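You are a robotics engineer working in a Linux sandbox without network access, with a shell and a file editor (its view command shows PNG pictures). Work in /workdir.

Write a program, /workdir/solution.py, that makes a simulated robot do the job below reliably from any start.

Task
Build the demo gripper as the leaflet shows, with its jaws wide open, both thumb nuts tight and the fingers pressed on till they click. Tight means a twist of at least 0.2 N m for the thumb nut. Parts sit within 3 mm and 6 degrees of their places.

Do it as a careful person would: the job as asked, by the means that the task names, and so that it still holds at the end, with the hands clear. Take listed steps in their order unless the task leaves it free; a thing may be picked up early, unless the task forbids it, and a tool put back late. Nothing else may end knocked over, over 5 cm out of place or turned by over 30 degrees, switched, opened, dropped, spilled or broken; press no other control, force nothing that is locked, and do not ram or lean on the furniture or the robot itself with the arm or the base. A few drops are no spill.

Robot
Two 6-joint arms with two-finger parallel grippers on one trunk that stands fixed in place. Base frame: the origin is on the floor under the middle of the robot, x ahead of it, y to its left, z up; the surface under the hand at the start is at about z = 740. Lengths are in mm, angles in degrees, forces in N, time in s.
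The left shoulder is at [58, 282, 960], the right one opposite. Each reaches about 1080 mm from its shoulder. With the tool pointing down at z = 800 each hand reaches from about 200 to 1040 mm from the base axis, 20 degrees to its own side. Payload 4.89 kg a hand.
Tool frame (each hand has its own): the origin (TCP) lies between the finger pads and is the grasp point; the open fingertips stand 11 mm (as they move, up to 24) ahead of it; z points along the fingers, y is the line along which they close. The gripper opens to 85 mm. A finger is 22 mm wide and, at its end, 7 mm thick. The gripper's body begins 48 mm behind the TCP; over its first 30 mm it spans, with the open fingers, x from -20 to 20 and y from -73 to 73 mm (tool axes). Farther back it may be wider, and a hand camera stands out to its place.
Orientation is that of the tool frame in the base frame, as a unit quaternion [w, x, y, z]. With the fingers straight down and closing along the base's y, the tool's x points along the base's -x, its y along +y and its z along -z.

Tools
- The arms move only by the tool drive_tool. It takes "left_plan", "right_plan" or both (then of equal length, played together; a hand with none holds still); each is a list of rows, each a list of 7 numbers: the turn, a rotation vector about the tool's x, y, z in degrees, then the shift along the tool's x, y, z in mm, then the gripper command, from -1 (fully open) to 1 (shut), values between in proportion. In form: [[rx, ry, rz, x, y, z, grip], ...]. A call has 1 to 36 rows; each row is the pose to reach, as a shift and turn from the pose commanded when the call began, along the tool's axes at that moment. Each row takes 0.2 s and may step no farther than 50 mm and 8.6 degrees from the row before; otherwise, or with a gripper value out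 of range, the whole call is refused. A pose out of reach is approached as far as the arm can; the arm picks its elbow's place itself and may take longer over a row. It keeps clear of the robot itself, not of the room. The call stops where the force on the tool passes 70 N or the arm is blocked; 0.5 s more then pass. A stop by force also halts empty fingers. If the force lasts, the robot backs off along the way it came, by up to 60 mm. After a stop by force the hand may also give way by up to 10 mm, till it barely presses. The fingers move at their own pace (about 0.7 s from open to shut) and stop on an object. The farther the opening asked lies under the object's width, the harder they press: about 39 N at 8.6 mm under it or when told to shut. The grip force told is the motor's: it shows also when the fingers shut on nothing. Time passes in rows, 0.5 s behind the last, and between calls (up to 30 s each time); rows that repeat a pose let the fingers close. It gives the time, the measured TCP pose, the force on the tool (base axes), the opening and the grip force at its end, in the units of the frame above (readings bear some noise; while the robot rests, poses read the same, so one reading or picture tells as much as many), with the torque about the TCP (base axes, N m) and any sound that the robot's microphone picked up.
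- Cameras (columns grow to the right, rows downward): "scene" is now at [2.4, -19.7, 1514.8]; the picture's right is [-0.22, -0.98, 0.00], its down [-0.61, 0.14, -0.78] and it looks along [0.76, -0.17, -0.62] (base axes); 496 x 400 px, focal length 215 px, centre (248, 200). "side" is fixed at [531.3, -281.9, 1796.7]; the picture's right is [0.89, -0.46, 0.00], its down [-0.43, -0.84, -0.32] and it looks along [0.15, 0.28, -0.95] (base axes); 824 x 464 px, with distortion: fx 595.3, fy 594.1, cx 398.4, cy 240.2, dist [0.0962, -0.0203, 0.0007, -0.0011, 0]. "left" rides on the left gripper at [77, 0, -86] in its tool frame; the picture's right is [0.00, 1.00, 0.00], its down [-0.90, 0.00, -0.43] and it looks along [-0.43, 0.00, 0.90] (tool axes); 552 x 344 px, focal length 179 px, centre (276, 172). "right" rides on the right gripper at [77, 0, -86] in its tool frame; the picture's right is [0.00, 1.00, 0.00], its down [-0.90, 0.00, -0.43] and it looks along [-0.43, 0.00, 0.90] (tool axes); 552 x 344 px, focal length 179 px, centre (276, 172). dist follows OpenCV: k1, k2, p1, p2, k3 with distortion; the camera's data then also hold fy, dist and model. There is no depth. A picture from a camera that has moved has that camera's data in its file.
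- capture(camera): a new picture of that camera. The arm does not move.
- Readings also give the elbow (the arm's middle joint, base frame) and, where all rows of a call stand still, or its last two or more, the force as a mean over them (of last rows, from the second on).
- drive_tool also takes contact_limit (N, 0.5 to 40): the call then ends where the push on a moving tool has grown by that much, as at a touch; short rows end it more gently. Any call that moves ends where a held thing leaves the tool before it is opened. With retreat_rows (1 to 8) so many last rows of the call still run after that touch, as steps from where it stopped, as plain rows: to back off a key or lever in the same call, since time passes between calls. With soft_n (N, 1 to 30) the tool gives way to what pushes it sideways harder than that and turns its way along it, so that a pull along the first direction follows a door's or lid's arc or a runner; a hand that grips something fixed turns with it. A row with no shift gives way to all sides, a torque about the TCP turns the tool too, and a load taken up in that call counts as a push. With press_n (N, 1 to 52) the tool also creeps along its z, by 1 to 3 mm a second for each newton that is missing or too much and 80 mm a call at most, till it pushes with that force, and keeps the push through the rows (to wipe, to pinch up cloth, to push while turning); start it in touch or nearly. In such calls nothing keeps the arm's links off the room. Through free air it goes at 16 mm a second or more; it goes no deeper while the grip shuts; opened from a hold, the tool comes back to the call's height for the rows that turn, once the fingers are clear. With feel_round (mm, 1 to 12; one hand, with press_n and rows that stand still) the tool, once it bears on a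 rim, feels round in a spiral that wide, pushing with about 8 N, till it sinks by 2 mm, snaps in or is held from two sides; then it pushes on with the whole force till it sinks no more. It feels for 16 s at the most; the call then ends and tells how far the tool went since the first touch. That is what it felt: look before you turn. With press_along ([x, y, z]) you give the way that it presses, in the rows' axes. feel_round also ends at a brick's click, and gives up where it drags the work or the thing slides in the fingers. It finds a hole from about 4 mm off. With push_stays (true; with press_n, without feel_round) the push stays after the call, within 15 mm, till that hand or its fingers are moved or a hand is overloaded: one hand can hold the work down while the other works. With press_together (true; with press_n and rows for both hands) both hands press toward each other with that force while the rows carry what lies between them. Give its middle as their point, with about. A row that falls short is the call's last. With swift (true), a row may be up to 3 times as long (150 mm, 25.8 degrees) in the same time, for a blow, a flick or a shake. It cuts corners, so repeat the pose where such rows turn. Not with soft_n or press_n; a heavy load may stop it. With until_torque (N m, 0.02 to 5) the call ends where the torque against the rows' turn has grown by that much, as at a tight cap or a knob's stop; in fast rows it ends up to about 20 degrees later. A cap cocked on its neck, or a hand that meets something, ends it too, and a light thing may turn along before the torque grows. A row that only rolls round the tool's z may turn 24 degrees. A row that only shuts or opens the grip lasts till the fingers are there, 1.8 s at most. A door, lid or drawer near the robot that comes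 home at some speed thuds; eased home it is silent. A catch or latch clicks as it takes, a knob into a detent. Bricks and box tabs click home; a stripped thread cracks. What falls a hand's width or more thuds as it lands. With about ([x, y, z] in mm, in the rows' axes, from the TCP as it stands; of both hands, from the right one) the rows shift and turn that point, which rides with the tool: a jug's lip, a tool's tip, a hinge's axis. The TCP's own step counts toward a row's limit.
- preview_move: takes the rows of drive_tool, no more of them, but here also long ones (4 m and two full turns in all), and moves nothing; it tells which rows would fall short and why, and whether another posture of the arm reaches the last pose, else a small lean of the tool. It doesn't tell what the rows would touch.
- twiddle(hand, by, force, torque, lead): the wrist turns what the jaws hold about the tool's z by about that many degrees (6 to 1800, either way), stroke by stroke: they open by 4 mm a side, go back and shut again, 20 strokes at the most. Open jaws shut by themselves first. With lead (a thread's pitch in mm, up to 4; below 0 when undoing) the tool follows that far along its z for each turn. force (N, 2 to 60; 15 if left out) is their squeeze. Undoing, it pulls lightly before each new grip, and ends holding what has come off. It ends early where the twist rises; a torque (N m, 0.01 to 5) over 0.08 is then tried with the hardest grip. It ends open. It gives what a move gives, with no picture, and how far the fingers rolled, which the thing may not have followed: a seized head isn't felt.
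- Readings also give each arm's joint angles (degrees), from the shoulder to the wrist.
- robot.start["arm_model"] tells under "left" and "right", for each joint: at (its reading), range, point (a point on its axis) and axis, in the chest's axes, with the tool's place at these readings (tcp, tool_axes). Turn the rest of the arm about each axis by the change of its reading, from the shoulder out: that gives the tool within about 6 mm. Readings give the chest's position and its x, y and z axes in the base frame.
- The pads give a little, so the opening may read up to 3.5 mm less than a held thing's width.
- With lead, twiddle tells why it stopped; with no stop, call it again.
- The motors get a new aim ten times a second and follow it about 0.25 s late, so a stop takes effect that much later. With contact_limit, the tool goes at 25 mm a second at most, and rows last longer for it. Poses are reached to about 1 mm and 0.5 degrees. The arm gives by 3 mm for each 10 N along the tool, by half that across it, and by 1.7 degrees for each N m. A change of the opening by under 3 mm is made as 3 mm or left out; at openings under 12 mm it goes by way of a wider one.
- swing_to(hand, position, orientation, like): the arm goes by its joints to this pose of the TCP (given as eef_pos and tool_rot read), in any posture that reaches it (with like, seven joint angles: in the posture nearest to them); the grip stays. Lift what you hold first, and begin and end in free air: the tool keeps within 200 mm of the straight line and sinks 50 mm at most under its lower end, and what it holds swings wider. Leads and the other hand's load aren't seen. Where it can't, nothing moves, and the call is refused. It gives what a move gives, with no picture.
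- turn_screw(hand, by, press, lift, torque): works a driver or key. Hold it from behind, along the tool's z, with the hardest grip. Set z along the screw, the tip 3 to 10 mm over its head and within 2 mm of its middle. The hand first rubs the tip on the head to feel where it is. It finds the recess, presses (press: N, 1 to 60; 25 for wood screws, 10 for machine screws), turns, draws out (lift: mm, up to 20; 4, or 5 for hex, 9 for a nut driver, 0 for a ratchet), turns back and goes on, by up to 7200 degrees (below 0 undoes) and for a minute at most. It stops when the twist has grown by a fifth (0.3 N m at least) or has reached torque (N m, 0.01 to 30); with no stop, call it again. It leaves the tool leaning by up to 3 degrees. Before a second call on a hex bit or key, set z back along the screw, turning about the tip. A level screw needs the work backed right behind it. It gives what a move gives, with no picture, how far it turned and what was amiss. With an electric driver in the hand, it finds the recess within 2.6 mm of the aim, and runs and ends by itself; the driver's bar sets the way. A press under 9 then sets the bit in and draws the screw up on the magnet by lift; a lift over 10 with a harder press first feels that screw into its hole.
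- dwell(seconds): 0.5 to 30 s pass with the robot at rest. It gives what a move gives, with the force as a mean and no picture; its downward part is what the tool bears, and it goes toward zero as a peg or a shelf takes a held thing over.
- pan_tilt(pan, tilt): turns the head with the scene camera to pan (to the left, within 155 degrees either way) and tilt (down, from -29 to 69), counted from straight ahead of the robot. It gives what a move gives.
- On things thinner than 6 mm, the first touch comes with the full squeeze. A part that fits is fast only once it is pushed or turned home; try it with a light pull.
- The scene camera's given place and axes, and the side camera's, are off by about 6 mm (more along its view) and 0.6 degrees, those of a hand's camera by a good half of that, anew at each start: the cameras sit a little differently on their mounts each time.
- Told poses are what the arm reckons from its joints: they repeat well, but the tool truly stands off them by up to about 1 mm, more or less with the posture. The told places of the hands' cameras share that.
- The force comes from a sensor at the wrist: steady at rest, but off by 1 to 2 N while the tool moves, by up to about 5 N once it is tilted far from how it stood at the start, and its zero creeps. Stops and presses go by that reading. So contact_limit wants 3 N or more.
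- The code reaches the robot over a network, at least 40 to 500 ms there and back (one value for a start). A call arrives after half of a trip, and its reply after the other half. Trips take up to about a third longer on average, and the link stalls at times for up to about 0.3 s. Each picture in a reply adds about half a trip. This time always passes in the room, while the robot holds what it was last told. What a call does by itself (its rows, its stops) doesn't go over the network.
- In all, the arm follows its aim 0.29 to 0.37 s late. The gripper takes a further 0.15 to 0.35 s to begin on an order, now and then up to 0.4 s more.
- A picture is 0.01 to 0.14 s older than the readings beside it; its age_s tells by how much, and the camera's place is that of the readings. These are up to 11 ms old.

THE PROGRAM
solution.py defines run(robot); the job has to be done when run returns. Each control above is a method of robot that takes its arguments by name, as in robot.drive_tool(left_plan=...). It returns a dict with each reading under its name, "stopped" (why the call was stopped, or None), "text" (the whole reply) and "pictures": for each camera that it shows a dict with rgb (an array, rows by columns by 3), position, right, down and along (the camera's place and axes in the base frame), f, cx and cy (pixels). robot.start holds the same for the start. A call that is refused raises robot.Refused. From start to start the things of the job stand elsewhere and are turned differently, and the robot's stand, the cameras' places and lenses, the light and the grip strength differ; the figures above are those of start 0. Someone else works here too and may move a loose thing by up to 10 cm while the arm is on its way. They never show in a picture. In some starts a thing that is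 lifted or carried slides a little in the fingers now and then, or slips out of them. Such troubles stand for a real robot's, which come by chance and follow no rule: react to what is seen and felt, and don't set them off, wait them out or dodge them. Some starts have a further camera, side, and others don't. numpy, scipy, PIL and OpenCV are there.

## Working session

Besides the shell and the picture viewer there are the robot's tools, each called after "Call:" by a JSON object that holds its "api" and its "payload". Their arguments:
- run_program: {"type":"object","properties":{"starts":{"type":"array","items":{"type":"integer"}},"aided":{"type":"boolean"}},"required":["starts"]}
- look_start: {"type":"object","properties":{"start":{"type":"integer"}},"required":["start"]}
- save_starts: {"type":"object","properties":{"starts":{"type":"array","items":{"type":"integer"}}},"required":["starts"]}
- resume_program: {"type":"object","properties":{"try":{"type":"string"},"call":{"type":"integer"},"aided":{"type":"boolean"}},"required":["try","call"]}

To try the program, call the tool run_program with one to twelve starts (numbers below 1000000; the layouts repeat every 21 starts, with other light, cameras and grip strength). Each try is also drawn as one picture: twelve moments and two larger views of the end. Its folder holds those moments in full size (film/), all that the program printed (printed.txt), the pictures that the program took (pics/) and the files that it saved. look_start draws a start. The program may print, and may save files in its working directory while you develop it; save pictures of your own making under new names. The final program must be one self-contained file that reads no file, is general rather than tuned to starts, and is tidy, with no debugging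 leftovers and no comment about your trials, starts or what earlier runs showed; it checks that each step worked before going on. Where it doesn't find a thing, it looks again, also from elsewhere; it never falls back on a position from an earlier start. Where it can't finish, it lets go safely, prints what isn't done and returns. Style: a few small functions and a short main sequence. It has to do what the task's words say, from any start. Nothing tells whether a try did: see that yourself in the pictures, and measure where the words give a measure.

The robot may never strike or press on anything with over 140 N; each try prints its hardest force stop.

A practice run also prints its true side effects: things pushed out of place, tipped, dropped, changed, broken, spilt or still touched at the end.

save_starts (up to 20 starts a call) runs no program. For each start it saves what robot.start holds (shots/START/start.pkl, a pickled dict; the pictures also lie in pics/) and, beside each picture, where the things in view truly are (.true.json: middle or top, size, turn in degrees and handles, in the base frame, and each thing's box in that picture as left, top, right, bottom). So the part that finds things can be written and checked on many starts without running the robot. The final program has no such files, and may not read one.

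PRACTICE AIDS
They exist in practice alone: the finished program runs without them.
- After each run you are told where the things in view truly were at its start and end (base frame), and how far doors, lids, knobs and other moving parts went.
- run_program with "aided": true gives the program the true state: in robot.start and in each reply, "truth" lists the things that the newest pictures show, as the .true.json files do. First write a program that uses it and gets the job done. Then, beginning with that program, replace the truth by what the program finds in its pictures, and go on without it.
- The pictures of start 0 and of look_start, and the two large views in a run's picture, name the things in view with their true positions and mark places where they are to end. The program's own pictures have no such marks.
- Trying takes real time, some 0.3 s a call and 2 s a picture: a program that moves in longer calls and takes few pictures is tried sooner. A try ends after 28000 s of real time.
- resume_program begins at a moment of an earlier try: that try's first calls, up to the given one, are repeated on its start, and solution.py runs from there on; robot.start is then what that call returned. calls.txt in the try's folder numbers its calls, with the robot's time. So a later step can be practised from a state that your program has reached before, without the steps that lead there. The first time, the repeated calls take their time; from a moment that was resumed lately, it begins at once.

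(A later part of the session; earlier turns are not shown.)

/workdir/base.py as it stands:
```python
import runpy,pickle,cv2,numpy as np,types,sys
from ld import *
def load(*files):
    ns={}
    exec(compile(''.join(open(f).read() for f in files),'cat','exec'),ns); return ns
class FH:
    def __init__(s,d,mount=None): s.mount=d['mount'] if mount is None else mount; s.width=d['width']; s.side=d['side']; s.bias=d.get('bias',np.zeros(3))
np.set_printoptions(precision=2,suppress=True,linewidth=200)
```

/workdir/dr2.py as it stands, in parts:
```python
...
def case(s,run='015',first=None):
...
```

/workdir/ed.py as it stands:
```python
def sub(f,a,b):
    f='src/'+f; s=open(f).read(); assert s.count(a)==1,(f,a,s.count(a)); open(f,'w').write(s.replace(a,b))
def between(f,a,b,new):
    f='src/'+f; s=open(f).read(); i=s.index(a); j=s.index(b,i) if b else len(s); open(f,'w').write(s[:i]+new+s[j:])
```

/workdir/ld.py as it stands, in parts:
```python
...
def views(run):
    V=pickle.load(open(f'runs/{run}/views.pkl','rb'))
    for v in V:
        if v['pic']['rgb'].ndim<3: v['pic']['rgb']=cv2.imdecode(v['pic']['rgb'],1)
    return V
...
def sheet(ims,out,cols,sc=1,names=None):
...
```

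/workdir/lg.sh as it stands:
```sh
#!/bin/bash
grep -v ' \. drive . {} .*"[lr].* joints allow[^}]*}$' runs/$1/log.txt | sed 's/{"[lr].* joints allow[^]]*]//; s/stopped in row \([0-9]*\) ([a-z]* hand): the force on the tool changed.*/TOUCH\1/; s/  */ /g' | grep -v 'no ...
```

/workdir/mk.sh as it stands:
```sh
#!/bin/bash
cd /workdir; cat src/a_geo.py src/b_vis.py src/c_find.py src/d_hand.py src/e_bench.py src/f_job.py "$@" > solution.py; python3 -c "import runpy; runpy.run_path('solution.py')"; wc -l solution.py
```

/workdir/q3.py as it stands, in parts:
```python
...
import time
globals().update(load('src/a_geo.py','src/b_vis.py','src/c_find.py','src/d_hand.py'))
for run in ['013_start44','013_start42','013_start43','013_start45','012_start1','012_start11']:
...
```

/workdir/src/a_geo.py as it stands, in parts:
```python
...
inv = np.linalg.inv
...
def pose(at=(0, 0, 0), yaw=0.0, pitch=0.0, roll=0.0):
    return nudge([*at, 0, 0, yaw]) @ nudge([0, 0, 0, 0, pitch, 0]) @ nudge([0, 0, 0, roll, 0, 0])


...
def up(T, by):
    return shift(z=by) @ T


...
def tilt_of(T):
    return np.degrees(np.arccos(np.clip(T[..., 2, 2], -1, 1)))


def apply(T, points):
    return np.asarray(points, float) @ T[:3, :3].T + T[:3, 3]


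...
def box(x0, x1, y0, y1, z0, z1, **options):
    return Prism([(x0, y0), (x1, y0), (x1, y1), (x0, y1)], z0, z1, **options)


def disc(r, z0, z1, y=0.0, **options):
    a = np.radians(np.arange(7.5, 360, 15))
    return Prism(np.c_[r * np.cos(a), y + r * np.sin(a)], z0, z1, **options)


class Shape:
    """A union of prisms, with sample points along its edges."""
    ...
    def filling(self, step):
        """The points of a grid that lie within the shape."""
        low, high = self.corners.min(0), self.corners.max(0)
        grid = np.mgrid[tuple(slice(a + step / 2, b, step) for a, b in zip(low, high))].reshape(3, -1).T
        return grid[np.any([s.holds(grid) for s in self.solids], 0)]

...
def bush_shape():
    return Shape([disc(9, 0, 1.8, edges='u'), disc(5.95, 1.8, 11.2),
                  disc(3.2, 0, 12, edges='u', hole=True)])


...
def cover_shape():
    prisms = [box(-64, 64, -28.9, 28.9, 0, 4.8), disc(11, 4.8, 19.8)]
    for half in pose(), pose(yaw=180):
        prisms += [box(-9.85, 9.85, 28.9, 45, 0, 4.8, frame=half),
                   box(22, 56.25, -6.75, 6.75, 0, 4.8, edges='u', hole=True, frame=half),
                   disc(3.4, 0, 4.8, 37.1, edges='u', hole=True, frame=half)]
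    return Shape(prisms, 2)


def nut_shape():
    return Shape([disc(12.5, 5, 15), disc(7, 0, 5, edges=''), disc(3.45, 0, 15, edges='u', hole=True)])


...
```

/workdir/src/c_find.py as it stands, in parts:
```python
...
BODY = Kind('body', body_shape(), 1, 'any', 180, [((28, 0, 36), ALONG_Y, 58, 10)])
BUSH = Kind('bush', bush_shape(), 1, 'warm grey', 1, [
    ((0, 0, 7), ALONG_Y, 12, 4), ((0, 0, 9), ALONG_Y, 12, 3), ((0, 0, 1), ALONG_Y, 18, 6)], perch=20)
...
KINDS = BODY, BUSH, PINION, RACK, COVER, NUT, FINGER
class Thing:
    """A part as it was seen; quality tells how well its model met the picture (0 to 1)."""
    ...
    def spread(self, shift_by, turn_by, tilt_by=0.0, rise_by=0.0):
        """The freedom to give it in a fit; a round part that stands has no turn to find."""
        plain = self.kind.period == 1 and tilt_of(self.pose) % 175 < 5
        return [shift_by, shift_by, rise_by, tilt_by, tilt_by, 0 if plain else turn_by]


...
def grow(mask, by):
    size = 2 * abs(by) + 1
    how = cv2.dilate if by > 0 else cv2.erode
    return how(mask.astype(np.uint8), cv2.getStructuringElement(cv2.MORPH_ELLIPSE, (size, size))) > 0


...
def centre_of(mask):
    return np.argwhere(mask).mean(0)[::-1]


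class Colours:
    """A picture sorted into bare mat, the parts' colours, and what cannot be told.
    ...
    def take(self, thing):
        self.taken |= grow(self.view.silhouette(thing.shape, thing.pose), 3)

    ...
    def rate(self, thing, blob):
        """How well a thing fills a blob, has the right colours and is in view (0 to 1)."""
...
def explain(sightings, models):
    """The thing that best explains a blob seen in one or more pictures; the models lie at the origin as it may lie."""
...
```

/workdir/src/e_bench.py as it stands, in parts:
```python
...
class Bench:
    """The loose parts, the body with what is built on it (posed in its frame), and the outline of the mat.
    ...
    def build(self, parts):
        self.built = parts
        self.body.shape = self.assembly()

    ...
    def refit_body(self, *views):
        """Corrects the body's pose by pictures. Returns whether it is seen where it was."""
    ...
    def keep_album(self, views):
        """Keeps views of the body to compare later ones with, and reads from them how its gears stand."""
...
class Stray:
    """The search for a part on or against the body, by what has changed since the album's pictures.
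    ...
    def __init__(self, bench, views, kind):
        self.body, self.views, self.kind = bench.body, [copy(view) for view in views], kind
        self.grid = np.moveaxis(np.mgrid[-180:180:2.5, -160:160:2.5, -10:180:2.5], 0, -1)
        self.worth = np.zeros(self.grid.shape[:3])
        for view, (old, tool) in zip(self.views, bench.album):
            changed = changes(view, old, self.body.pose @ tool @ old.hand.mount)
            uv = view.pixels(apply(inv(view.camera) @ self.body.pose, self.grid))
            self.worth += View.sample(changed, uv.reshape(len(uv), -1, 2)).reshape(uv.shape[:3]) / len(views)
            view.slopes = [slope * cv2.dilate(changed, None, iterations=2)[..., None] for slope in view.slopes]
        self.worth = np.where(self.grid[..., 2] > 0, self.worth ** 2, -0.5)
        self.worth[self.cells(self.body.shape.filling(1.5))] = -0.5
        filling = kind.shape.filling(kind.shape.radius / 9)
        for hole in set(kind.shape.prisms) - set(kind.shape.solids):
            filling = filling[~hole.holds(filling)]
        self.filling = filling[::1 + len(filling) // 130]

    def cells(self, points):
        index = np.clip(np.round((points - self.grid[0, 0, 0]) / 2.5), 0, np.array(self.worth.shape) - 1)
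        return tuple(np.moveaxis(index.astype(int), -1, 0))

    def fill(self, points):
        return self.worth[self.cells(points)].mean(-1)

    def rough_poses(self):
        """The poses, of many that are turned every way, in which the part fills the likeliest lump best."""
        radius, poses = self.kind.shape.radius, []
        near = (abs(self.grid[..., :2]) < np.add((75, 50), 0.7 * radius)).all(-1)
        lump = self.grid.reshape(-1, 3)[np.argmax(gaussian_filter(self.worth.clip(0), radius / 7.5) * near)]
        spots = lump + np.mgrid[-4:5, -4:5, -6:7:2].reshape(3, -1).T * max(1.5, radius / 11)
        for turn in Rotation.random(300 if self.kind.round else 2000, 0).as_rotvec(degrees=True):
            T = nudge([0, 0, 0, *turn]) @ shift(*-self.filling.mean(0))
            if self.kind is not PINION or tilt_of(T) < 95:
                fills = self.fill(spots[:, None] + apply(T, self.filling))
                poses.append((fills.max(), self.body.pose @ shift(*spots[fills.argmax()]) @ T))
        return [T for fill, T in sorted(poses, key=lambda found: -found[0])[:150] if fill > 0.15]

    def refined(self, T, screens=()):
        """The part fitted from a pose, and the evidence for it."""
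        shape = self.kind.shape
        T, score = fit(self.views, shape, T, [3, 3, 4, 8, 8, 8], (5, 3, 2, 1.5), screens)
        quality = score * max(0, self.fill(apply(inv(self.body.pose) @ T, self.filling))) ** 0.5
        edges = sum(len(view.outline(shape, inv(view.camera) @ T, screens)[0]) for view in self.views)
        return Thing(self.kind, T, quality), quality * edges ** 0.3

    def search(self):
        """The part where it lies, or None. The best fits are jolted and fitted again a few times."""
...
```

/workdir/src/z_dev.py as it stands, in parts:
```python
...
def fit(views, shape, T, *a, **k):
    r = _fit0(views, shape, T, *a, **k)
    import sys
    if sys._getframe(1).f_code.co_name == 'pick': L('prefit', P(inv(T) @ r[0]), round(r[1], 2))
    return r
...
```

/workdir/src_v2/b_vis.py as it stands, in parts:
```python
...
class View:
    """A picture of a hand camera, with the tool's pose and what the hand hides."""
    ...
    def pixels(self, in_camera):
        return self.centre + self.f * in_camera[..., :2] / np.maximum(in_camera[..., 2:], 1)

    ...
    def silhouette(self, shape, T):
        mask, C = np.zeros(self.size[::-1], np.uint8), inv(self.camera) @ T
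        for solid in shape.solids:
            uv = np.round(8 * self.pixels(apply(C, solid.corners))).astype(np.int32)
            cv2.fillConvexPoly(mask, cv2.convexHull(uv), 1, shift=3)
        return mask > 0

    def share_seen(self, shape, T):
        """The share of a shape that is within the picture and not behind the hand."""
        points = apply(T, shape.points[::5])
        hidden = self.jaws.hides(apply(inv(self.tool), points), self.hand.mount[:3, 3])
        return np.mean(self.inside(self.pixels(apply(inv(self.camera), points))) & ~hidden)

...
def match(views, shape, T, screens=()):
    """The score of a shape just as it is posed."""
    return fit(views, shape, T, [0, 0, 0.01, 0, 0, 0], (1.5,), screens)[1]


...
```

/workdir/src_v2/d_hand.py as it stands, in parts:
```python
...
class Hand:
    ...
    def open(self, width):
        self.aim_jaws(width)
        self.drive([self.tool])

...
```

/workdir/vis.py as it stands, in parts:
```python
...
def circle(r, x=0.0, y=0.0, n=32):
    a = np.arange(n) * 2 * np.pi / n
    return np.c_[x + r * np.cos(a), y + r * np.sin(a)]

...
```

```bash
cd /workdir; cat > x5.py <<'EOF'
from p1 import *
V=views('018_start87')
def ex(ids,T):
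    vs=[View(V[i]['pic'],FH(V[i])) for i in ids]
    body=Thing(BODY,V[ids[0]]['body']); part=Thing(BUSH,T); S=[]; ims=[]
    for v in vs:
        c=Colours(v); c.take(body)
        outline = grow(v.silhouette(part.shape, part.pose), 3)
        blobs = [blob for colour in part.kind.colours.split() for blob, _ in c.blobs(colour) if blob[outline].any()]
        print(len(blobs),[b.sum() for b in blobs], v.silhouette(part.shape, part.pose).sum())
        if blobs: S.append((c,np.any(blobs,0)))
        x,y=centre_of(outline).astype(int); im=v.rgb[y-40:y+40,x-40:x+40,::-1].astype(np.uint8)
        m=(np.any(blobs,0) if blobs else outline*0)[y-40:y+40,x-40:x+40]
        ims+=[im,(im*m[...,None]).astype(np.uint8)]
    for r in BUSH.rests:
        b=explain(S,[Thing(BUSH,r)]); print(round(tilt_of(r)),b and (b.quality,b.middle,[ (c.rate(b,bl)) for c,bl in S]))
    print('given',fit(vs,part.shape,T,part.spread(4,8))[1])
    return ims
T=pose((783.9,162.5,751.2))@pose(roll=180)
ims=ex([67,68,69],T)+ex([73,74,75],T)
sheet(ims,'v/s.png',6,2.5)
EOF
python3 x5.py
```

```text
1 [np.int64(38)] 192
2 [np.int64(76), np.int64(44)] 198
1 [np.int64(44)] 191
0 (np.float64(0.35620499241930137), array([780.1 , 162.28, 745.6 ]), [np.float64(0.9569943289224953), np.float64(0.9354143466934853), np.float64(0.9572242512783053)])
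180 (np.float64(0.22107917368473964), array([777.16, 163.26, 745.6 ]), [np.float64(0.6652534773479822), np.float64(0.9530652303663865), np.float64(0.6596408049679198)])
108 (np.float64(0.45898182018641687), array([782.16, 163.26, 747.33]), [np.float64(1.0), np.float64(0.8563488385776752), np.float64(1.0)])
given 0.47508627028541267
2 [np.int64(28), np.int64(17)] 196
2 [np.int64(87), np.int64(30)] 188
1 [np.int64(47)] 191
0 (np.float64(0.3483906544154795), array([786.18, 162.23, 745.6 ]), [np.float64(0.8406704668251078), np.float64(0.8915558282417286), np.float64(0.9784921095801633)])
180 (np.float64(0.43575742494563624), array([783.39, 162.62, 745.6 ]), [np.float64(1.0), np.float64(0.8819171036881969), np.float64(1.0)])
108 (np.float64(0.4534203183216633), array([781.45, 162.52, 747.33]), [np.float64(0.9888264649460884), np.float64(0.8573463331948968), np.float64(1.0)])
given 0.44217718133480166
```

View /workdir/v/s.png

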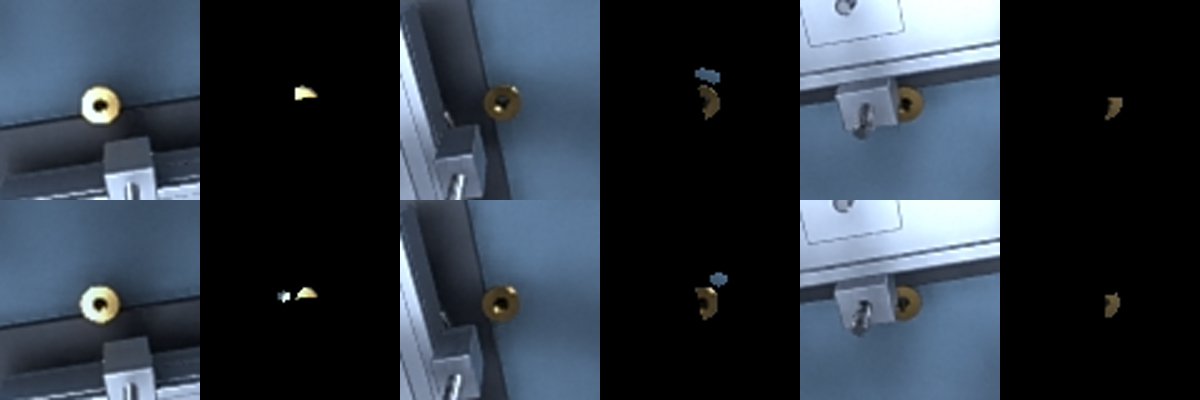

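```bash
cd /workdir; cat dr2.py dr3.py; cat runs/018_start88/printed.txt | head -20;  grep -h search runs/018_start85/printed.txt runs/018_start86/printed.txt
```

```text
import sys
from base import *
ns=load(*[f'src/{n}.py' for n in 'a_geo b_vis c_find d_hand e_bench'.split()]); globals().update({k:v for k,v in ns.items() if not k.startswith('__')})
KN={k.name:k for k in KINDS}
N={'gripper body': 'body', 'flanged bush': 'bush', 'pinion gear': 'pinion', 'jaw rack': 'rack', 'gripper cover': 'cover', 'thumb nut': 'nut', 'gripper finger': 'finger'}
def case(s,run='015',first=None):
    if ':' in s: run,s,first=s.split(':')
    V=views(f'{run}_start{s}'); d=V[int(first):int(first)+4] if first else [v for v in V if v['tag']][-4:]
    new=[View(v['pic'],FH(v)) for v in d]; old=[View(V[v['tag'][2]]['pic'],FH(V[v['tag'][2]])) for v in d]
    b=Bench(); b.built=[Thing(KN[n],T) for n,T in d[0]['built']]; b.body=Thing(BODY,d[0]['body'],1,b.assembly())
    b.album=[(o,inv(b.body.pose)@o.tool) for o in old]; kind=KN[d[0]['tag'][1]]
    b.refit_body(*new)
    c=[(apply(inv(b.body.pose),t['centre']),t['tilt'],t['yaw']) for v in d for t in v['truth'] if N.get(t['name'])==kind.name]
    known=[apply(p.pose,p.shape.middle) for p in b.built if p.kind is kind]
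    c=[x for x in c if all(np.linalg.norm(x[0]-m)>4 for m in known)]
    return b,new,kind,min(c,key=lambda x:np.linalg.norm(x[0][:2]))
def change(view,old,B,tool):
    uv=np.dstack(np.indices(view.rgb.shape[:2])[::-1]).astype(float)
    p=view.on_level(uv,TABLE+52); C=inv(B@tool@old.hand.mount)
    w=View.sample(old.rgb,old.pixels(p@C[:3,:3].T+C[:3,3]))
    a=np.log(cv2.GaussianBlur(view.rgb,(0,0),0.8)+15); b=np.log(cv2.GaussianBlur(w,(0,0),0.8)+15)
    b+=np.median(a-b,(0,1)); k=np.ones((3,3))
    return np.maximum(a-cv2.dilate(b,k),cv2.erode(b,k)-a).max(2).clip(0),w
if __name__=='__main__':
    ims=[];names=[]
    for s in sys.argv[1:]:
        b,new,kind,tr=case(s)
        for v,(o,T) in zip(new,b.album):
            d,w=change(v,o,b.body.pose,T)
            ims+=[v.rgb[50:230,166:386,::-1].astype(np.uint8),cv2.applyColorMap((d*800).clip(0,255).astype(np.uint8),cv2.COLORMAP_INFERNO)[50:230,166:386]]; names+=[f'{s} {kind.name}','']
    sheet(ims,'v/s.png',8,1.1,names)
import sys,time
from dr2 import *
def draw(v,shape,T,sc=2):
    im=cv2.resize(v.rgb[...,::-1].astype(np.uint8),None,fx=sc,fy=sc,interpolation=cv2.INTER_CUBIC)
    for p in v.outline(shape,inv(v.camera)@T)[1]: cv2.circle(im,tuple(int(x) for x in (p+.5)*sc),0,(0,0,255),-1)
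    return im[40*sc:240*sc,156*sc:396*sc]
if __name__=='__main__':
    ims=[]
    for s in sys.argv[2:]:
        b,new,kind,tr=case(s); t0=time.time()
        t=Stray(b,new,kind).search()
        print(s,kind.name,tr,'->',t and (apply(inv(b.body.pose),t.middle).round(1),round(tilt_of(t.pose)),round(t.quality,2)),round(time.time()-t0),flush=True)
        if t: ims+=[draw(v,kind.shape,t.pose) for v in new]; pickle.dump(t.pose,open(f'v/stray{s}.pkl','wb'))
    sheet(ims,sys.argv[1],4)
Setback: the bush slipped out of the right hand
 search bush v 19 true [([-27, 42, 15], 180)] found ([-26, 41, 26], 11)
Setback: the bush is not between the pads as it should be
 search bush v 24 true [([-27, 42, 15], 180)] found ([-26, 41, 26], 11)
Setback: the bush is no longer where it was seen
 search bush v 29 true [([-27, 42, 15], 180)] found ([-26, 41, 25], 11)
Setback: the bush is not between the pads as it should be
 search bush v 34 true [([-27, 42, 15], 180)] found ([-26, 43, 25], 8)
Setback: the bush is not between the pads as it should be
 search bush v 39 true [([-27, 42, 15], 180)] found ([-26, 43, 26], 10)
Setback: the bush is not between the pads as it should be
 search bush v 44 true [([-27, 42, 15], 180)] found ([-26, 43, 25], 10)
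Setback: the hand met something on its way to the bush
 search bush v 49 true [([-27, 42, 15], 180)] found ([-26, 41, 25], 11)
Setback: the bush is no longer where it was seen
Not done: fitting bush 1, fitting pinion 1, fitting rack 1, fitting rack 2, fitting cover 1, fitting nut 1, tightening nut 1, fitting nut 2, tightening nut 2, fitting finger 1, fitting finger 2, opening the jaws wide
robot time 629.7 calls 170 picks 1 cpu 276
 search bush v 26 true [([48, -4, 50], 0)] found ([49, -5, 50], 0)
 search bush v 31 true [([48, -4, 50], 0)] found ([48, -5, 51], 6)
 search bush v 36 true [([49, -1, 50], 0)] found ([50, -1, 54], 113)
 search bush v 43 true [([49, -1, 50], 0)] found ([49, -2, 52], 6)
 search bush v 48 true [([49, -1, 50], 0)] found ([49, -2, 50], 2)
 search bush v 55 true [([130, -17, 6], 0)] found None
 search pinion v 73 true [([18, -8, 51], 11)] found ([18, -9, 52], 11)
 search pinion v 80 true [([132, -16, 5], 0)] found None
 search rack v 109 true [([22, 2, 66], 6)] found ([21, 2, 66], 5)
 search rack v 116 true [([84, 119, 19], 0)] found None
 search finger v 226 true [([-9, 19, 87], 112)] found ([-9, 19, 87], 112)
 search finger v 236 true [([-12, 17, 86], 115)] found None
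 search bush v 19 true [([-43, 104, 6], 0)] found None
 search rack v 53 true [([41, 70, 24], 10)] found ([41, 70, 25], 10)
 search rack v 59 true [] found None
 search nut v 89 true [([-35, 15, 77], 90), ([-137, 61, 7], 0)] found ([-35, 15, 77], 88)
 search nut v 96 true [([-137, 61, 7], 0)] found None
 search nut v 106 true [([-137, 61, 7], 0)] found None
 search nut v 130 true [([-137, 61, 7], 0)] found None
 search nut v 179 true [([-28, -23, 72], 0)] found ([-28, -24, 72], 2)
 search nut v 186 true [([-47, 122, 8], 0)] found None
 search finger v 232 true [([-119, -53, 11], 93)] found None
 search finger v 242 true [] found None
```

```bash
cd /workdir; cat > x6.py <<'EOF'
from dr3 import *
b,new,kind,tr=case('018:88:19'); S=Stray(b,new,kind); B=b.body.pose
T0=B@pose((-27,42,19.4))@pose(roll=180)
t,e=S.refined(T0,[(b.body.shape,B)]); print('true start',apply(inv(B),t.middle),tilt_of(t.pose),t.quality,e,S.fill(apply(inv(B)@t.pose,S.filling)))
f=S.search(); t2,e=S.refined(f.pose,[(b.body.shape,B)]); print('found',apply(inv(B),t2.middle),tilt_of(t2.pose),t2.quality,e,S.fill(apply(inv(B)@t2.pose,S.filling)))
print([(apply(inv(B)@T,kind.shape.middle).round().tolist(),round(tilt_of(T))) for T in S.rough_poses()[::15]])
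def dd(v,T):
    im=cv2.resize(v.rgb[...,::-1].astype(np.uint8),None,fx=4,fy=4,interpolation=cv2.INTER_CUBIC); c=(v.pixels(apply(inv(v.camera),t.middle))*4).astype(int)
    if T is not None:
        for p in v.outline(kind.shape,inv(v.camera)@T,[(b.body.shape,B)])[1]: cv2.circle(im,tuple(int(x) for x in (p+.5)*4),1,(0,0,255),-1)
    return im[c[1]-90:c[1]+90,c[0]-110:c[0]+110]
sheet([dd(v,T) for T in (None,t.pose,t2.pose) for v in new],'v/s.png',4)
EOF
python3 x6.py
```

```text
true start [-26.42  41.89  18.66] 178.29914182879958 0.5741631495421967 1.8340352847405905 0.41205255589018475
found [-25.76  41.11  25.5 ] 11.037043770064829 0.3910457064109201 2.2109772979024696 0.5499646370030578
[([-28.0, 43.0, 30.0], 15), ([-27.0, 42.0, 29.0], 118), ([-28.0, 41.0, 30.0], 20), ([-26.0, 45.0, 29.0], 103), ([-27.0, 40.0, 32.0], 105), ([-27.0, 42.0, 30.0], 81), ([-27.0, 42.0, 30.0], 77), ([-27.0, 43.0, 29.0], 136), ([-27.0, 41.0, 33.0], 77), ([-26.0, 42.0, 36.0], 55)]
```

View /workdir/v/s.png

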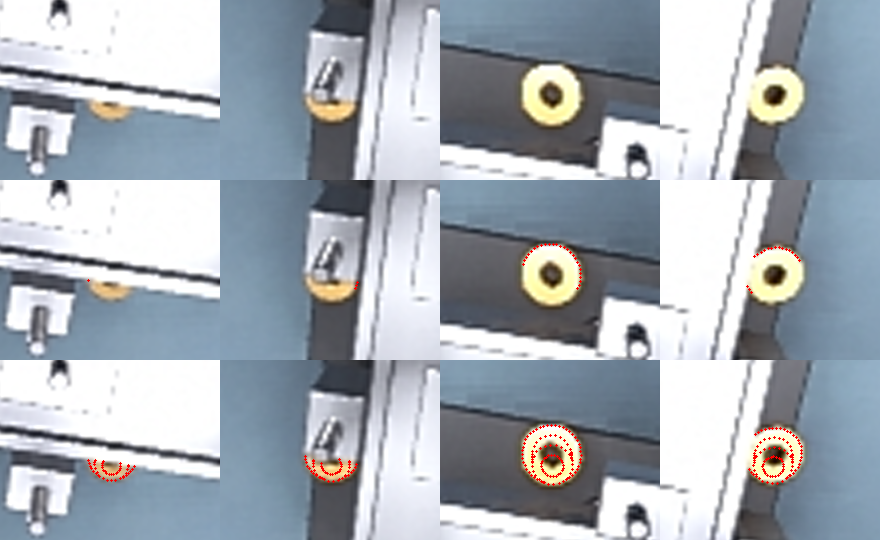

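```bash
cd /workdir; python3 - <<'EOF'
from ed import *
sub('a_geo.py',"""    return Shape([disc(9, 0, 1.8, edges='u'), disc(5.95, 1.8, 11.2),
                  disc(3.2, 0, 12, edges='u', hole=True)])""","""    return Shape([disc(9, 0, 1.8, edges='u'), disc(5.95, 1.8, 11.2),
                  disc(3.2, 0, 12, edges='lu', hole=True), disc(8.8, 0, 0.1, edges='l', hole=True)])""")
sub('a_geo.py',"disc(3.45, 0, 15, edges='u', hole=True)","disc(3.45, 0, 15, edges='lu', hole=True)")
sub('a_geo.py',"box(22, 56.25, -6.75, 6.75, 0, 4.8, edges='u', hole=True","box(22, 56.25, -6.75, 6.75, 0, 4.8, edges='lu', hole=True")
sub('e_bench.py',"""        return [T for fill, T in sorted(poses, key=lambda found: -found[0])[:150] if fill > 0.15]
""","""        poses = [T for fill, T in sorted(poses, key=lambda found: -found[0])[:150] if fill > 0.15]
        return poses + [up(T, -self.fall(T)) for T in poses if self.fall(T) > 4]

    def fall(self, T):
        \"\"\"How far the part would sink from a pose till it bears on the body or the table.\"\"\"
        points = apply(inv(self.body.pose) @ T, self.kind.shape.cloud)
        within = self.worth[self.cells(points - np.arange(-4, 24)[:, None, None] * (0, 0, 1))] < 0
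        return max(0, np.argmax([*(within & ~within[0]).any(1), True]) - 4)
""")
sub('e_bench.py',"""        quality = score * max(0, self.fill(apply(inv(self.body.pose) @ T, self.filling))) ** 0.5
""","""        fill = max(0, self.fill(apply(inv(self.body.pose) @ T, self.filling)))
        quality = score * fill ** 0.5 / (1 + (self.fall(T) / 8) ** 2)
""")
EOF
cat > dr5.py <<'EOF'
import sys,time,re
from dr2 import *
cases=[]
for f in sorted(glob.glob('runs/01[78]*/printed.txt')):
    last=None
    for l in open(f):
        m=re.match(r' search (\w+) v (\d+) true (\[.*\]) found',l)
        if m:
            tr=[t for t in eval(m[3]) if abs(t[0][0])<100 and abs(t[0][1])<75]
            if tr and tr!=last: cases.append(f"{f[5:8]}:{f[14:16]}:{m[2]}")
            last=tr
for s in cases[int(sys.argv[1])::2]:
    b,new,kind,tr=case(s); t0=time.time(); S=Stray(b,new,kind); t=S.search()
    if t: pickle.dump(t.pose,open(f'v/stray{s}.pkl','wb'))
    print(s,kind.name,tr[0].round().astype(int),tr[1],'->',t and f"err {(apply(inv(b.body.pose),t.middle)-tr[0]).round(1)} tilt {round(tilt_of(t.pose))} q {t.quality:.2f} fall {S.fall(t.pose)}",round(time.time()-t0),flush=True)
EOF
export OMP_NUM_THREADS=1 OPENBLAS_NUM_THREADS=1; python3 dr5.py 0 > o1.txt & python3 dr5.py 1 > o2.txt; wait; sort o1.txt o2.txt
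```

```text
Still running in the background as job /tmp/bash_jobs.1000/a1782eb61926 (pid 6231).
```

```bash
cd /workdir; sort o1.txt o2.txt; cat runs/018_start86/printed.txt | grep -v search; ./lg.sh 018_start86 | grep -n 'inward\|SETBACK\|install\|mount\|look view2[67]\|press_n\|TOUCH' | tail -42 | cut -c1-200
```

```text
017:75:140 nut [ 5  0 87] 0 -> err [-0.2 -1.  -0.1] tilt 1 q 0.77 fall 0 32
017:75:200 finger [36 21 95] 0 -> err [ 0.1 -0.7  0.8] tilt 0 q 0.66 fall 0 60
017:75:43 rack [-24  -7  73] 9 -> err [-0.2 -0.4  0.7] tilt 9 q 0.58 fall 0 55
017:76:168 finger [ 14 -14  83] 81 -> err [1.3 0.6 1. ] tilt 81 q 0.76 fall 0 67
017:76:183 finger [ 14 -14  83] 81 -> err [1.3 0.5 0.6] tilt 81 q 0.75 fall 0 63
017:76:188 finger [ 14 -14  83] 81 -> err [1.2 0.5 1.2] tilt 81 q 0.73 fall 0 66
017:76:193 finger [ 15 -14  83] 81 -> err [1.1 0.5 0.9] tilt 81 q 0.74 fall 0 62
017:76:198 finger [ 15 -14  83] 81 -> err [1.2 0.5 0.9] tilt 81 q 0.75 fall 0 68
017:76:85 rack [24 10 72] 11 -> err [0.5 1.2 0.2] tilt 11 q 0.59 fall 0 61
017:77:103 cover [ 4 15 90] 3 -> err [0.  0.5 0.9] tilt 3 q 0.82 fall 0 82
017:77:55 rack [-19  -4  65] 4 -> err [0.3 0.4 0.8] tilt 5 q 0.55 fall 0 60
017:78:124 nut [  0 -36  78] 0 -> err [ 0.  -1.4 -0.2] tilt 1 q 0.75 fall 0 32
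017:78:137 nut [  0 -35  78] 0 -> err [-8.  39.3 18.4] tilt 119 q 0.35 fall 1 31
017:78:23 bush [-2  1 61] 26 -> err [ 0.3 -1.4  0. ] tilt 25 q 0.65 fall 0 24
017:78:49 pinion [ 14 -15  54] 11 -> err [ 0.2 -2.   0.1] tilt 12 q 0.51 fall 0 28
017:79:35 pinion [ 2 36 64] 0 -> err [ 0.4 -0.1  1.5] tilt 0 q 0.47 fall 0 27
017:79:98 nut [-4 65  7] 0 -> err [0.3 0.3 1.2] tilt 2 q 0.55 fall 0 30
017:80:118 nut [ -1 -26  77] 24 -> err [0.2 0.8 0.3] tilt 25 q 0.77 fall 0 29
017:80:56 cover [27 -4 86] 16 -> err [ 0.3 -0.8  0.7] tilt 16 q 0.72 fall 0 81
017:80:82 nut [-27  12  77] 90 -> err [ 0.2 -0.1  0.6] tilt 91 q 0.66 fall 0 29
018:82:19 bush [ 41 -24  56] 0 -> err [ 0.1 -0.6 -0.3] tilt 2 q 0.65 fall 0 16
Setback: the bush slipped out of the right hand
Setback: the rack slipped out of the right hand
Setback: the rack slipped out of the left hand
Setback: the nut slipped out of the right hand
Setback: the nut slipped out of the left hand
Setback: the nut slipped out of the right hand
Setback: the nut slipped out of the right hand
Setback: the finger slipped out of the right hand
Setback: the finger slipped out of the right hand
Setback: the finger has slid too far between the pads
Setback: the finger does not go on
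Setback: the finger does not go on
Setback: the finger does not go on
Setback: the finger does not go on
Setback: the finger slipped out of the right hand
Not done: fitting finger 1, fitting finger 2, opening the jaws wide
robot time 2748.4 calls 995 picks 28 cpu 547
1135:2341.2 #869 . drive r {'press_n': 8, 'feel_round': 3} at [818.5, -159.0, 854.6] F [-2.0, 2.9, 7.9] M [0.14, 0.08, 0.03] w 22.0 g 40.9 {'the right tool went since the first touch': [2.7, 0.5, -0.1
1138:2341.2 #869 !! SETBACK the finger does not go on
1145:2360.9 #876 look view277 r [830.6 -114.0 895.2] r[ 19.5 -178.8 -0.1] 
1148:2360.9 #876 install . finger 1
1150:2365.4 #878 look view278 r [772.6 -370.9 887.2] r[ 11.1 179.5 -0.2] 
1154:2371.5 #880 look view279 r [773.1 -371.4 886.4] r[134.2 119.9 -0.5] 
1165:2393.9 #890 mount . right finger [-49.2 0.0 65.5] r[0. 0. 0.]
1170:2402.7 #894 . drive r {'contact_limit': 6} at [815.0, -159.1, 854.7] F [0.2, 0.3, 1.1] M [-0.06, 0.06, 0.03] w 22.0 g 40.8 TOUCH10
1171:2404.2 #895 . drive r {'contact_limit': 6} at [814.9, -159.0, 854.7] F [0.1, 0.3, 0.5] M [-0.04, 0.05, 0.03] w 22.0 g 40.3 TOUCH4
1172:2421.6 #896 . drive r {'press_n': 8, 'feel_round': 3} at [817.8, -158.0, 854.7] F [-1.4, 2.9, 7.4] M [0.09, 0.14, 0.04] w 22.0 g 40.9 {'the right tool went since the first touch': [2.9, 0.9, -0.1
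1181:2428.9 #901 . drive r {'contact_limit': 6} at [815.0, -159.7, 854.5] F [0.6, -0.3, -0.1] M [0.02, 0.11, 0.02] w 22.0 g 41.0 TOUCH10
1182:2430.5 #902 . drive r {'contact_limit': 6} at [815.3, -158.8, 854.6] F [0.9, -0.2, 0.4] M [0.03, 0.15, 0.03] w 22.0 g 40.8 TOUCH4
1183:2447.8 #903 . drive r {'press_n': 8, 'feel_round': 3} at [818.3, -158.0, 854.5] F [-1.4, 2.7, 7.5] M [0.13, 0.17, 0.03] w 22.0 g 41.7 {'the right tool went since the first touch': [3.0, 0.7, 0.0]
1192:2454.9 #908 . drive r {'contact_limit': 6} at [815.5, -159.2, 854.6] F [0.7, -0.5, 0.5] M [0.05, 0.11, 0.02] w 22.0 g 40.8 TOUCH11
1193:2456.4 #909 . drive r {'contact_limit': 6} at [815.5, -159.2, 854.6] F [0.7, -0.5, 0.2] M [0.04, 0.11, 0.02] w 22.0 g 41.2 TOUCH4
1194:2473.8 #910 . drive r {'press_n': 8, 'feel_round': 3} at [818.0, -158.3, 854.4] F [-1.0, 2.3, 8.3] M [0.15, 0.22, 0.03] w 22.0 g 40.8 {'the right tool went since the first touch': [2.6, 0.9, 0.0]
1197:2473.8 #910 !! SETBACK the finger does not go on
1207:2493.7 #917 install . finger 1
1224:2528.0 #931 mount . right finger [-49.2 0.0 65.5] r[0. 0. 0.]
1229:2536.8 #935 . drive r {'contact_limit': 6} at [816.3, -158.7, 854.7] F [0.8, -0.4, 0.1] M [0.05, 0.14, 0.03] w 22.0 g 40.4 TOUCH10
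1230:2538.3 #936 . drive r {'contact_limit': 6} at [815.8, -158.6, 854.7] F [0.9, -0.6, 0.5] M [0.08, 0.13, 0.01] w 22.0 g 40.8 TOUCH4
1231:2555.7 #937 . drive r {'press_n': 8, 'feel_round': 3} at [818.4, -158.5, 854.4] F [-1.1, 2.3, 6.9] M [0.18, 0.02, 0.02] w 22.0 g 40.3 {'the right tool went since the first touch': [2.7, 0.4, 0.0]
1240:2561.8 #941 . drive r {'contact_limit': 6} at [816.7, -158.1, 854.5] F [0.5, -0.5, 0.4] M [0.06, 0.11, 0.02] w 22.0 g 40.0 TOUCH10
1241:2563.3 #942 . drive r {'contact_limit': 6} at [816.5, -158.2, 854.5] F [0.2, -0.4, 0.7] M [0.05, 0.09, 0.02] w 22.0 g 40.4 TOUCH5
1242:2580.7 #943 . drive r {'press_n': 8, 'feel_round': 3} at [818.7, -157.7, 854.5] F [-1.5, 1.5, 7.1] M [0.16, 0.22, 0.05] w 22.0 g 41.0 {'the right tool went since the first touch': [2.5, 0.5, 0.0]
1251:2588.0 #948 . drive r {'contact_limit': 6} at [815.9, -158.1, 854.4] F [0.6, -0.2, 0.6] M [0.02, 0.08, 0.02] w 22.0 g 40.8 TOUCH11
1252:2589.5 #949 . drive r {'contact_limit': 6} at [815.9, -158.0, 854.4] F [0.6, -0.2, 1.1] M [0.02, 0.12, 0.02] w 22.0 g 41.2 TOUCH4
1253:2606.9 #950 . drive r {'press_n': 8, 'feel_round': 3} at [818.5, -157.5, 854.4] F [-1.9, 2.3, 6.0] M [0.08, 0.09, 0.01] w 22.0 g 40.7 {'the right tool went since the first touch': [2.4, 0.6, 0.0]
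1256:2606.9 #950 !! SETBACK the finger does not go on
1266:2626.6 #957 install . finger 1
1283:2659.3 #971 mount . right finger [-49.2 0.0 65.5] r[0. 0. 0.]
1288:2668.4 #975 . drive r {'contact_limit': 6} at [816.2, -159.2, 855.5] F [0.3, 0.0, 0.3] M [-0.01, 0.07, 0.05] w 22.0 g 40.7 TOUCH11
1289:2669.9 #976 . drive r {'contact_limit': 6} at [815.6, -158.9, 855.2] F [0.9, -0.1, 0.7] M [0.0, 0.13, 0.02] w 22.0 g 39.9 TOUCH4
1290:2687.2 #977 . drive r {'press_n': 8, 'feel_round': 3} at [815.5, -155.3, 855.2] F [-2.1, -1.3, 6.4] M [0.01, 0.1, 0.02] w 22.0 g 40.8 {'the right tool went since the first touch': [-0.1, 3.7, 0.0
1299:2693.4 #981 . drive r {'contact_limit': 6} at [815.5, -159.7, 855.5] F [0.8, 0.1, 0.8] M [-0.02, 0.09, 0.02] w 22.0 g 40.9 TOUCH10
1300:2694.9 #982 . drive r {'contact_limit': 6} at [815.8, -159.5, 855.5] F [0.2, 0.8, 0.3] M [-0.11, 0.06, 0.01] w 22.0 g 40.9 TOUCH4
1301:2712.2 #983 . drive r {'press_n': 8, 'feel_round': 3} at [818.3, -158.6, 855.2] F [-0.6, 2.0, 7.5] M [0.18, 0.14, 0.05] w 22.0 g 40.9 {'the right tool went since the first touch': [2.9, 0.5, 0.0]
1310:2719.5 #988 . drive r {'contact_limit': 6} at [815.6, -159.7, 855.1] F [1.4, -0.4, 0.1] M [0.06, 0.17, 0.02] w 22.0 g 40.8 TOUCH11
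1311:2721.0 #989 . drive r {'contact_limit': 6} at [815.6, -159.7, 855.1] F [1.2, -0.4, 0.4] M [0.05, 0.18, 0.02] w 22.0 g 41.0 TOUCH4
1312:2738.4 #990 . drive r {'press_n': 8, 'feel_round': 3} at [818.2, -158.9, 855.3] F [-1.1, 2.5, 7.1] M [0.11, 0.13, 0.03] w 22.0 g 41.0 {'the right tool went since the first touch': [2.6, 0.6, -0.1
1315:2738.4 #990 !! SETBACK the finger does not go on
1320:2740.9 #991 !! SETBACK the finger slipped out of the right hand
```

```bash
cd /workdir; cat > x7.py <<'EOF'
from p1 import *
V=views('018_start86'); KN={k.name:k for k in KINDS}
for i in range(236,len(V)):
    d=V[i]; B=d['body']; v=View(d['pic'],FH(d))
    r=[apply(inv(B),t['centre']).round(1).tolist() for t in d['truth'] if t['name']=='jaw rack']
    b=Bench(); b.body=Thing(BODY,B); b.build([Thing(KN[n],T) for n,T in d['built']])
    if v.share_seen(b.body.shape,B)<0.6: continue
    b.refit_body(v); b.keep_album([v])
    print(i,round(d['time']),r,d['load'] and d['load'][0],round(b.inward,1))
EOF
python3 x7.py; ./lg.sh 018_start86 | grep -A14 'view26[56] ' | cut -c1-250 | head -40
```

```text
236 1980 [[-23.8, -7.3, 62.0], [24.2, 7.1, 62.0]] None 1.7
238 1991 [[-24.4, -7.0, 62.0], [23.5, 7.4, 62.0]] None 1.8
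239 1996 [[-24.4, -7.0, 62.0], [23.5, 7.4, 62.0]] None 0
242 2029 [[-24.4, -7.0, 62.0], [23.5, 7.4, 62.0]] None 0.4
243 2033 [[-24.4, -7.0, 62.0], [23.5, 7.4, 62.0]] None 0.9
244 2037 [[-24.4, -7.0, 62.0], [23.5, 7.4, 62.0]] None 0.9
245 2042 [[-24.4, -7.0, 62.0], [23.5, 7.4, 62.0]] None 1.0
246 2078 [[-23.9, -7.5, 62.0], [24.1, 6.9, 62.0]] None 2.0
248 2088 [[-24.5, -7.0, 62.0], [23.4, 7.4, 62.0]] None 1.8
266 2211 [[-15.1, -6.9, 62.0], [17.1, 7.3, 62.0]] finger 7.6
267 2229 [[-15.1, -6.9, 62.0], [17.1, 7.3, 62.0]] None 7.1
268 2233 [[-14.6, -7.0, 62.0], [17.5, 7.3, 62.0]] None 0.0
270 2244 [[-15.1, -6.4, 62.0], [17.0, 8.0, 62.0]] None 0
274 2265 [[-15.1, -6.4, 62.0], [17.0, 8.0, 62.0]] finger 0.4
275 2291 [[-15.4, -7.2, 62.0], [17.6, 7.5, 62.0]] finger 0
276 2317 [[-14.7, -7.0, 62.0], [17.4, 7.3, 62.0]] finger 0.9
277 2361 [[-15.5, -7.2, 62.0], [17.5, 7.3, 62.0]] None 7.3
278 2365 [[-15.3, -7.5, 62.0], [17.7, 7.2, 62.0]] None 0
280 2376 [[-16.5, -7.0, 62.0], [16.5, 7.6, 62.0]] None 15.5
284 2398 [[-16.5, -7.0, 62.0], [16.5, 7.6, 62.0]] finger 1.0
285 2424 [[-15.5, -7.4, 62.0], [17.5, 7.2, 62.0]] finger 0
286 2450 [[-14.5, -7.0, 62.0], [17.6, 7.2, 62.0]] finger 0
287 2494 [[-14.5, -7.1, 62.0], [17.7, 7.0, 62.0]] None 7.0
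288 2498 [[-14.4, -6.8, 62.0], [17.7, 7.5, 62.0]] None 17.8
290 2509 [[-15.3, -6.6, 62.0], [16.8, 7.7, 62.0]] None 10.5
294 2532 [[-15.3, -6.6, 62.0], [16.8, 7.7, 62.0]] finger 0
295 2557 [[-15.6, -7.3, 62.0], [17.5, 7.3, 62.0]] finger 0
296 2583 [[-14.6, -7.0, 62.0], [17.5, 7.3, 62.0]] finger 0
297 2627 [[-14.7, -7.1, 62.0], [17.4, 7.2, 62.0]] None 7.2
298 2631 [[-14.4, -7.0, 62.0], [17.6, 7.3, 62.0]] None 7.1
300 2642 [[-15.6, -6.3, 62.0], [16.5, 8.0, 62.0]] None 0.0
304 2663 [[-15.6, -6.3, 62.0], [16.5, 8.0, 62.0]] finger 0
305 2688 [[-14.6, -7.0, 62.0], [17.5, 7.2, 62.0]] finger 0
306 2714 [[-15.8, -7.6, 62.0], [17.3, 6.9, 62.0]] finger 5.6
2206.7 #827 look view265 r [698.7 -300.3 774.2] r[ 32. 177.1 -0.2] 
2206.7 #827 prefit [-0.1 -0.1 0.0] r[0. 0. 0.2] 0.57
2206.7 #827 mount . right finger [-49.2 0.0 65.5] r[0. 0. 0.]
2211.0 #829 look view266 r [815.6 -159.8 872.6] r[-104. 146.5 0.2] TRUE finger [814.0, -166.0, 838.0] y71.0 t3 finger [773.0, -372.0, 771.0] y101.0 t0 INHAND [ 7.9 -0.4 31.3]
2211.0 #829 -> False [-5.3 -0.1 -33.3] r[-0.1 -1.2 1.2] w20.0 
2211.0 #829 !! SETBACK the finger has slid too far between the pads
2211.0 #829 empty_hands .
2211.0 #829 put_back . right
2222.5 #831 . drive r {'contact_limit': 4} at [698.2, -299.1, 806.5] F [0.5, 0.0, -0.2] M [0.01, 0.07, 0.0] w 20.0 g 40.5 TOUCH29
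2225.1 #833 check_body .
2228.6 #835 look view267 r [831.2 -112.6 895.0] r[ 19.5 -178.5 0.6] 
2228.6 #835 -> True <body [831.2 -113.9 740.0] r[ 0. 0. 70.9] q0.68> 
2228.6 #835 -> (<finger [772.8 -373.7 740.0] r[ 0. 0. 99.] q0.35>) 
2228.6 #835 install . finger 1
2228.6 #835 locate . finger
2233.3 #837 look view268 r [772.5 -372.6 884.9] r[ 11.1 179.4 0.3] 
2233.3 #837 -> True <body [831.9 -113.7 740.0] r[ 0. 0. 70.8] q0.64> 
2233.3 #837 -> (<finger [689.4 -298.0 740.0] r[ 0. 0. -20.4] q0.61>, <finger [773.1 -373.3 740.0] r[ 0. 0. 101.2] q0.56>) 
```

```bash
cd /workdir; sort o1.txt o2.txt | tail -n +22
```

```text
018:82:19 bush [ 41 -24  56] 0 -> err [ 0.1 -0.6 -0.3] tilt 2 q 0.65 fall 0 16
018:82:44 pinion [33 -9 49] 0 -> err [-1.  -0.1  0.8] tilt 1 q 0.52 fall 0 42
018:82:96 cover [ 36 -52  58] 27 -> err [-0.5  0.3 -0.5] tilt 27 q 0.73 fall 0 73
018:83:62 cover [ 12 -12  91] 3 -> err [-0.1 -0.4 -0.4] tilt 4 q 0.74 fall 0 129
018:84:31 pinion [ 17 -10  51] 12 -> err [-1.2  0.2  0.6] tilt 13 q 0.56 fall 0 43
018:84:36 pinion [ 21 -10  51] 9 -> err [-0.9  0.2  0.1] tilt 8 q 0.53 fall 0 40
018:85:109 rack [22  2 66] 6 -> err [-0.3 -0.8  0.5] tilt 5 q 0.45 fall 0 67
018:85:226 finger [-9 19 87] 112 -> err [ 0.5 -0.6  0. ] tilt 112 q 0.54 fall 0 92
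018:85:236 finger [-12  17  86] 115 -> None 7
018:85:26 bush [48 -4 50] 0 -> err [1.7 0.7 2.7] tilt 115 q 0.42 fall 0 35
018:85:36 bush [49 -1 50] 0 -> err [0.9 0.3 3.8] tilt 114 q 0.42 fall 0 22
018:85:73 pinion [18 -8 51] 11 -> err [ 0.2 -0.9  0.7] tilt 11 q 0.49 fall 0 46
018:86:179 nut [-28 -23  72] 0 -> err [-0.5 -0.6 -0. ] tilt 3 q 0.76 fall 0 32
018:86:53 rack [41 70 24] 10 -> err [-0.1  0.   1.5] tilt 10 q 0.68 fall 0 64
018:86:89 nut [-35  15  77] 90 -> err [-0.6 -0.3 -0.4] tilt 88 q 0.64 fall 0 30
018:88:19 bush [-27  42  15] 180 -> err [ 0.3 -0.3  2.2] tilt 179 q 0.54 fall 2 29
```

```bash
cd /workdir; cat > x6.py <<'EOF'
from dr3 import *
ims=[]
for c,at in (('018:85:26',(48,-4,45)),):
    b,new,kind,tr=case(c); S=Stray(b,new,kind); B=b.body.pose
    T0=B@pose(at)
    t,e=S.refined(T0,[(b.body.shape,B)]); print('true start',apply(inv(B),t.middle),tilt_of(t.pose),t.quality,e,S.fill(apply(inv(B)@t.pose,S.filling)),S.fall(t.pose))
    f=Thing(kind,pickle.load(open(f'v/stray{c}.pkl','rb'))); t2,e=S.refined(f.pose,[(b.body.shape,B)]); print('found',apply(inv(B),t2.middle),tilt_of(t2.pose),t2.quality,e,S.fill(apply(inv(B)@t2.pose,S.filling)))
    R=S.rough_poses(); print(len(R),sorted(round(tilt_of(T)) for T in R)[::5])
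    F=sorted((S.refined(T) for T in R),key=lambda f:-f[1]); print([(round(tilt_of(t.pose)),round(e,2)) for t,e in F[:24]])
    def dd(v,T):
        im=cv2.resize(v.rgb[...,::-1].astype(np.uint8),None,fx=4,fy=4,interpolation=cv2.INTER_CUBIC); c=(v.pixels(apply(inv(v.camera),t.middle))*4).astype(int)
        if T is not None:
            for p in v.outline(kind.shape,inv(v.camera)@T,[(b.body.shape,B)])[1]: cv2.circle(im,tuple(int(x) for x in (p+.5)*4),1,(0,0,255),-1)
        return im[c[1]-70:c[1]+70,c[0]-100:c[0]+100]
    ims+=[dd(v,T) for T in (None,t.pose,t2.pose) for v in new]
sheet(ims,'v/s.png',4)
EOF
python3 x6.py
```

```text
true start [48.98 -4.85 49.74] 2.9423373998361693 0.3503641639510794 2.1872734600030914 0.39314060777005 0
found [50.34 -3.77 53.13] 114.52674149874663 0.40503206741069725 2.622615138878473 0.8903475874082228
150 [2, 14, 20, 22, 30, 37, 44, 48, 56, 66, 82, 86, 91, 94, 95, 96, 99, 101, 104, 105, 108, 111, 114, 118, 121, 123, 127, 130, 134, 148]
[(0, np.float64(2.89)), (2, np.float64(2.81)), (2, np.float64(2.79)), (1, np.float64(2.78)), (114, np.float64(2.72)), (114, np.float64(2.68)), (18, np.float64(2.65)), (103, np.float64(2.65)), (103, np.float64(2.6)), (104, np.float64(2.58)), (20, np.float64(2.57)), (115, np.float64(2.57)), (16, np.float64(2.56)), (116, np.float64(2.53)), (114, np.float64(2.53)), (115, np.float64(2.53)), (118, np.float64(2.53)), (121, np.float64(2.52)), (112, np.float64(2.52)), (119, np.float64(2.52)), (118, np.float64(2.52)), (109, np.float64(2.51)), (23, np.float64(2.5)), (21, np.float64(2.5))]
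```

View /workdir/v/s.png

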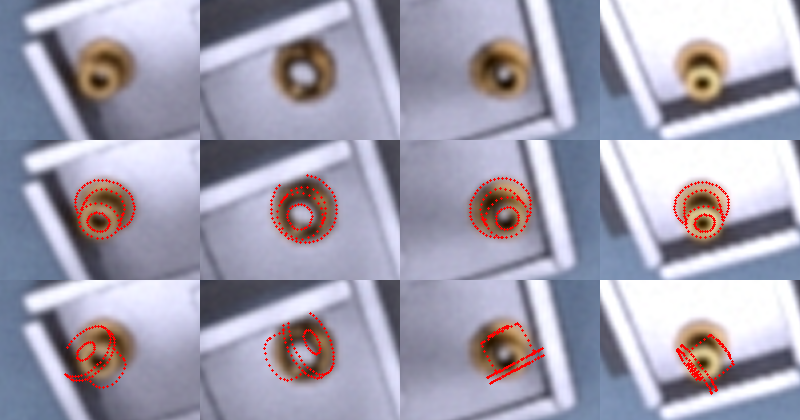

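```bash
cd /workdir; python3 - <<'EOF'
from ed import *
sub('e_bench.py',"""        self.worth = np.where(self.grid[..., 2] > 0, self.worth ** 2, -0.5)
        self.worth[self.cells(self.body.shape.filling(1.5))] = -0.5
""","""        self.worth = np.where(self.grid[..., 2] < 0, -0.5, self.worth ** 2)
        self.worth[self.cells(self.body.shape.filling(1.5) - (0, 0, 2))] = -0.5
""")
sub('e_bench.py',"np.arange(-4, 24)","np.arange(-3, 27)")
sub('e_bench.py',"any(1), True]) - 4)","any(1), True]) - 5)")
EOF
export OMP_NUM_THREADS=1 OPENBLAS_NUM_THREADS=1; python3 dr3.py v/s.png 018:85:26 018:85:36 018:85:43 018:85:48 017:78:23 & python3 dr3.py v/s2.png 018:88:19 018:88:34 018:82:19 017:78:137 018:82:44; wait
```

```text
018:85:26 bush (array([48.47, -4.48, 50.  ]), 0, 8.0) -> (array([48.9, -4.9, 49.9]), 1, np.float64(0.57)) 23
018:88:19 bush (array([-26.71,  42.14,  15.  ]), 180, -20.0) -> (array([-26.6,  42.5,  16.9]), 172, np.float64(0.53)) 29
018:85:36 bush (array([48.78, -1.49, 50.  ]), 0, 8.0) -> (array([49.2, -2.3, 49.7]), 2, np.float64(0.54)) 23
018:88:34 bush (array([-26.64,  42.12,  15.  ]), 180, -20.0) -> (array([-26.7,  42.4,  16.8]), 173, np.float64(0.5)) 29
018:85:43 bush (array([48.8 , -1.47, 50.  ]), 0, 8.0) -> (array([49. , -2.4, 50.1]), 4, np.float64(0.56)) 22
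018:82:19 bush (array([ 40.6 , -24.15,  56.  ]), 0, -110.0) -> (array([ 40.8, -24.7,  55.5]), 3, np.float64(0.66)) 24
018:85:48 bush (array([48.88, -1.43, 50.  ]), 0, 8.0) -> (array([49.1, -2.3, 50.4]), 2, np.float64(0.56)) 22
017:78:23 bush (array([-2.37,  1.1 , 61.  ]), 26, -64.0) -> (array([-2. , -0.3, 61. ]), 25, np.float64(0.66)) 23
017:78:137 nut (array([ -0.1 , -35.33,  78.  ]), 0, -15.0) -> (array([-7.6, -0.8, 93.1]), 104, np.float64(0.33)) 36
018:82:44 pinion (array([33.14, -9.  , 49.  ]), 0, 114.0) -> (array([32.2, -9.1, 49.7]), 2, np.float64(0.62)) 27
```

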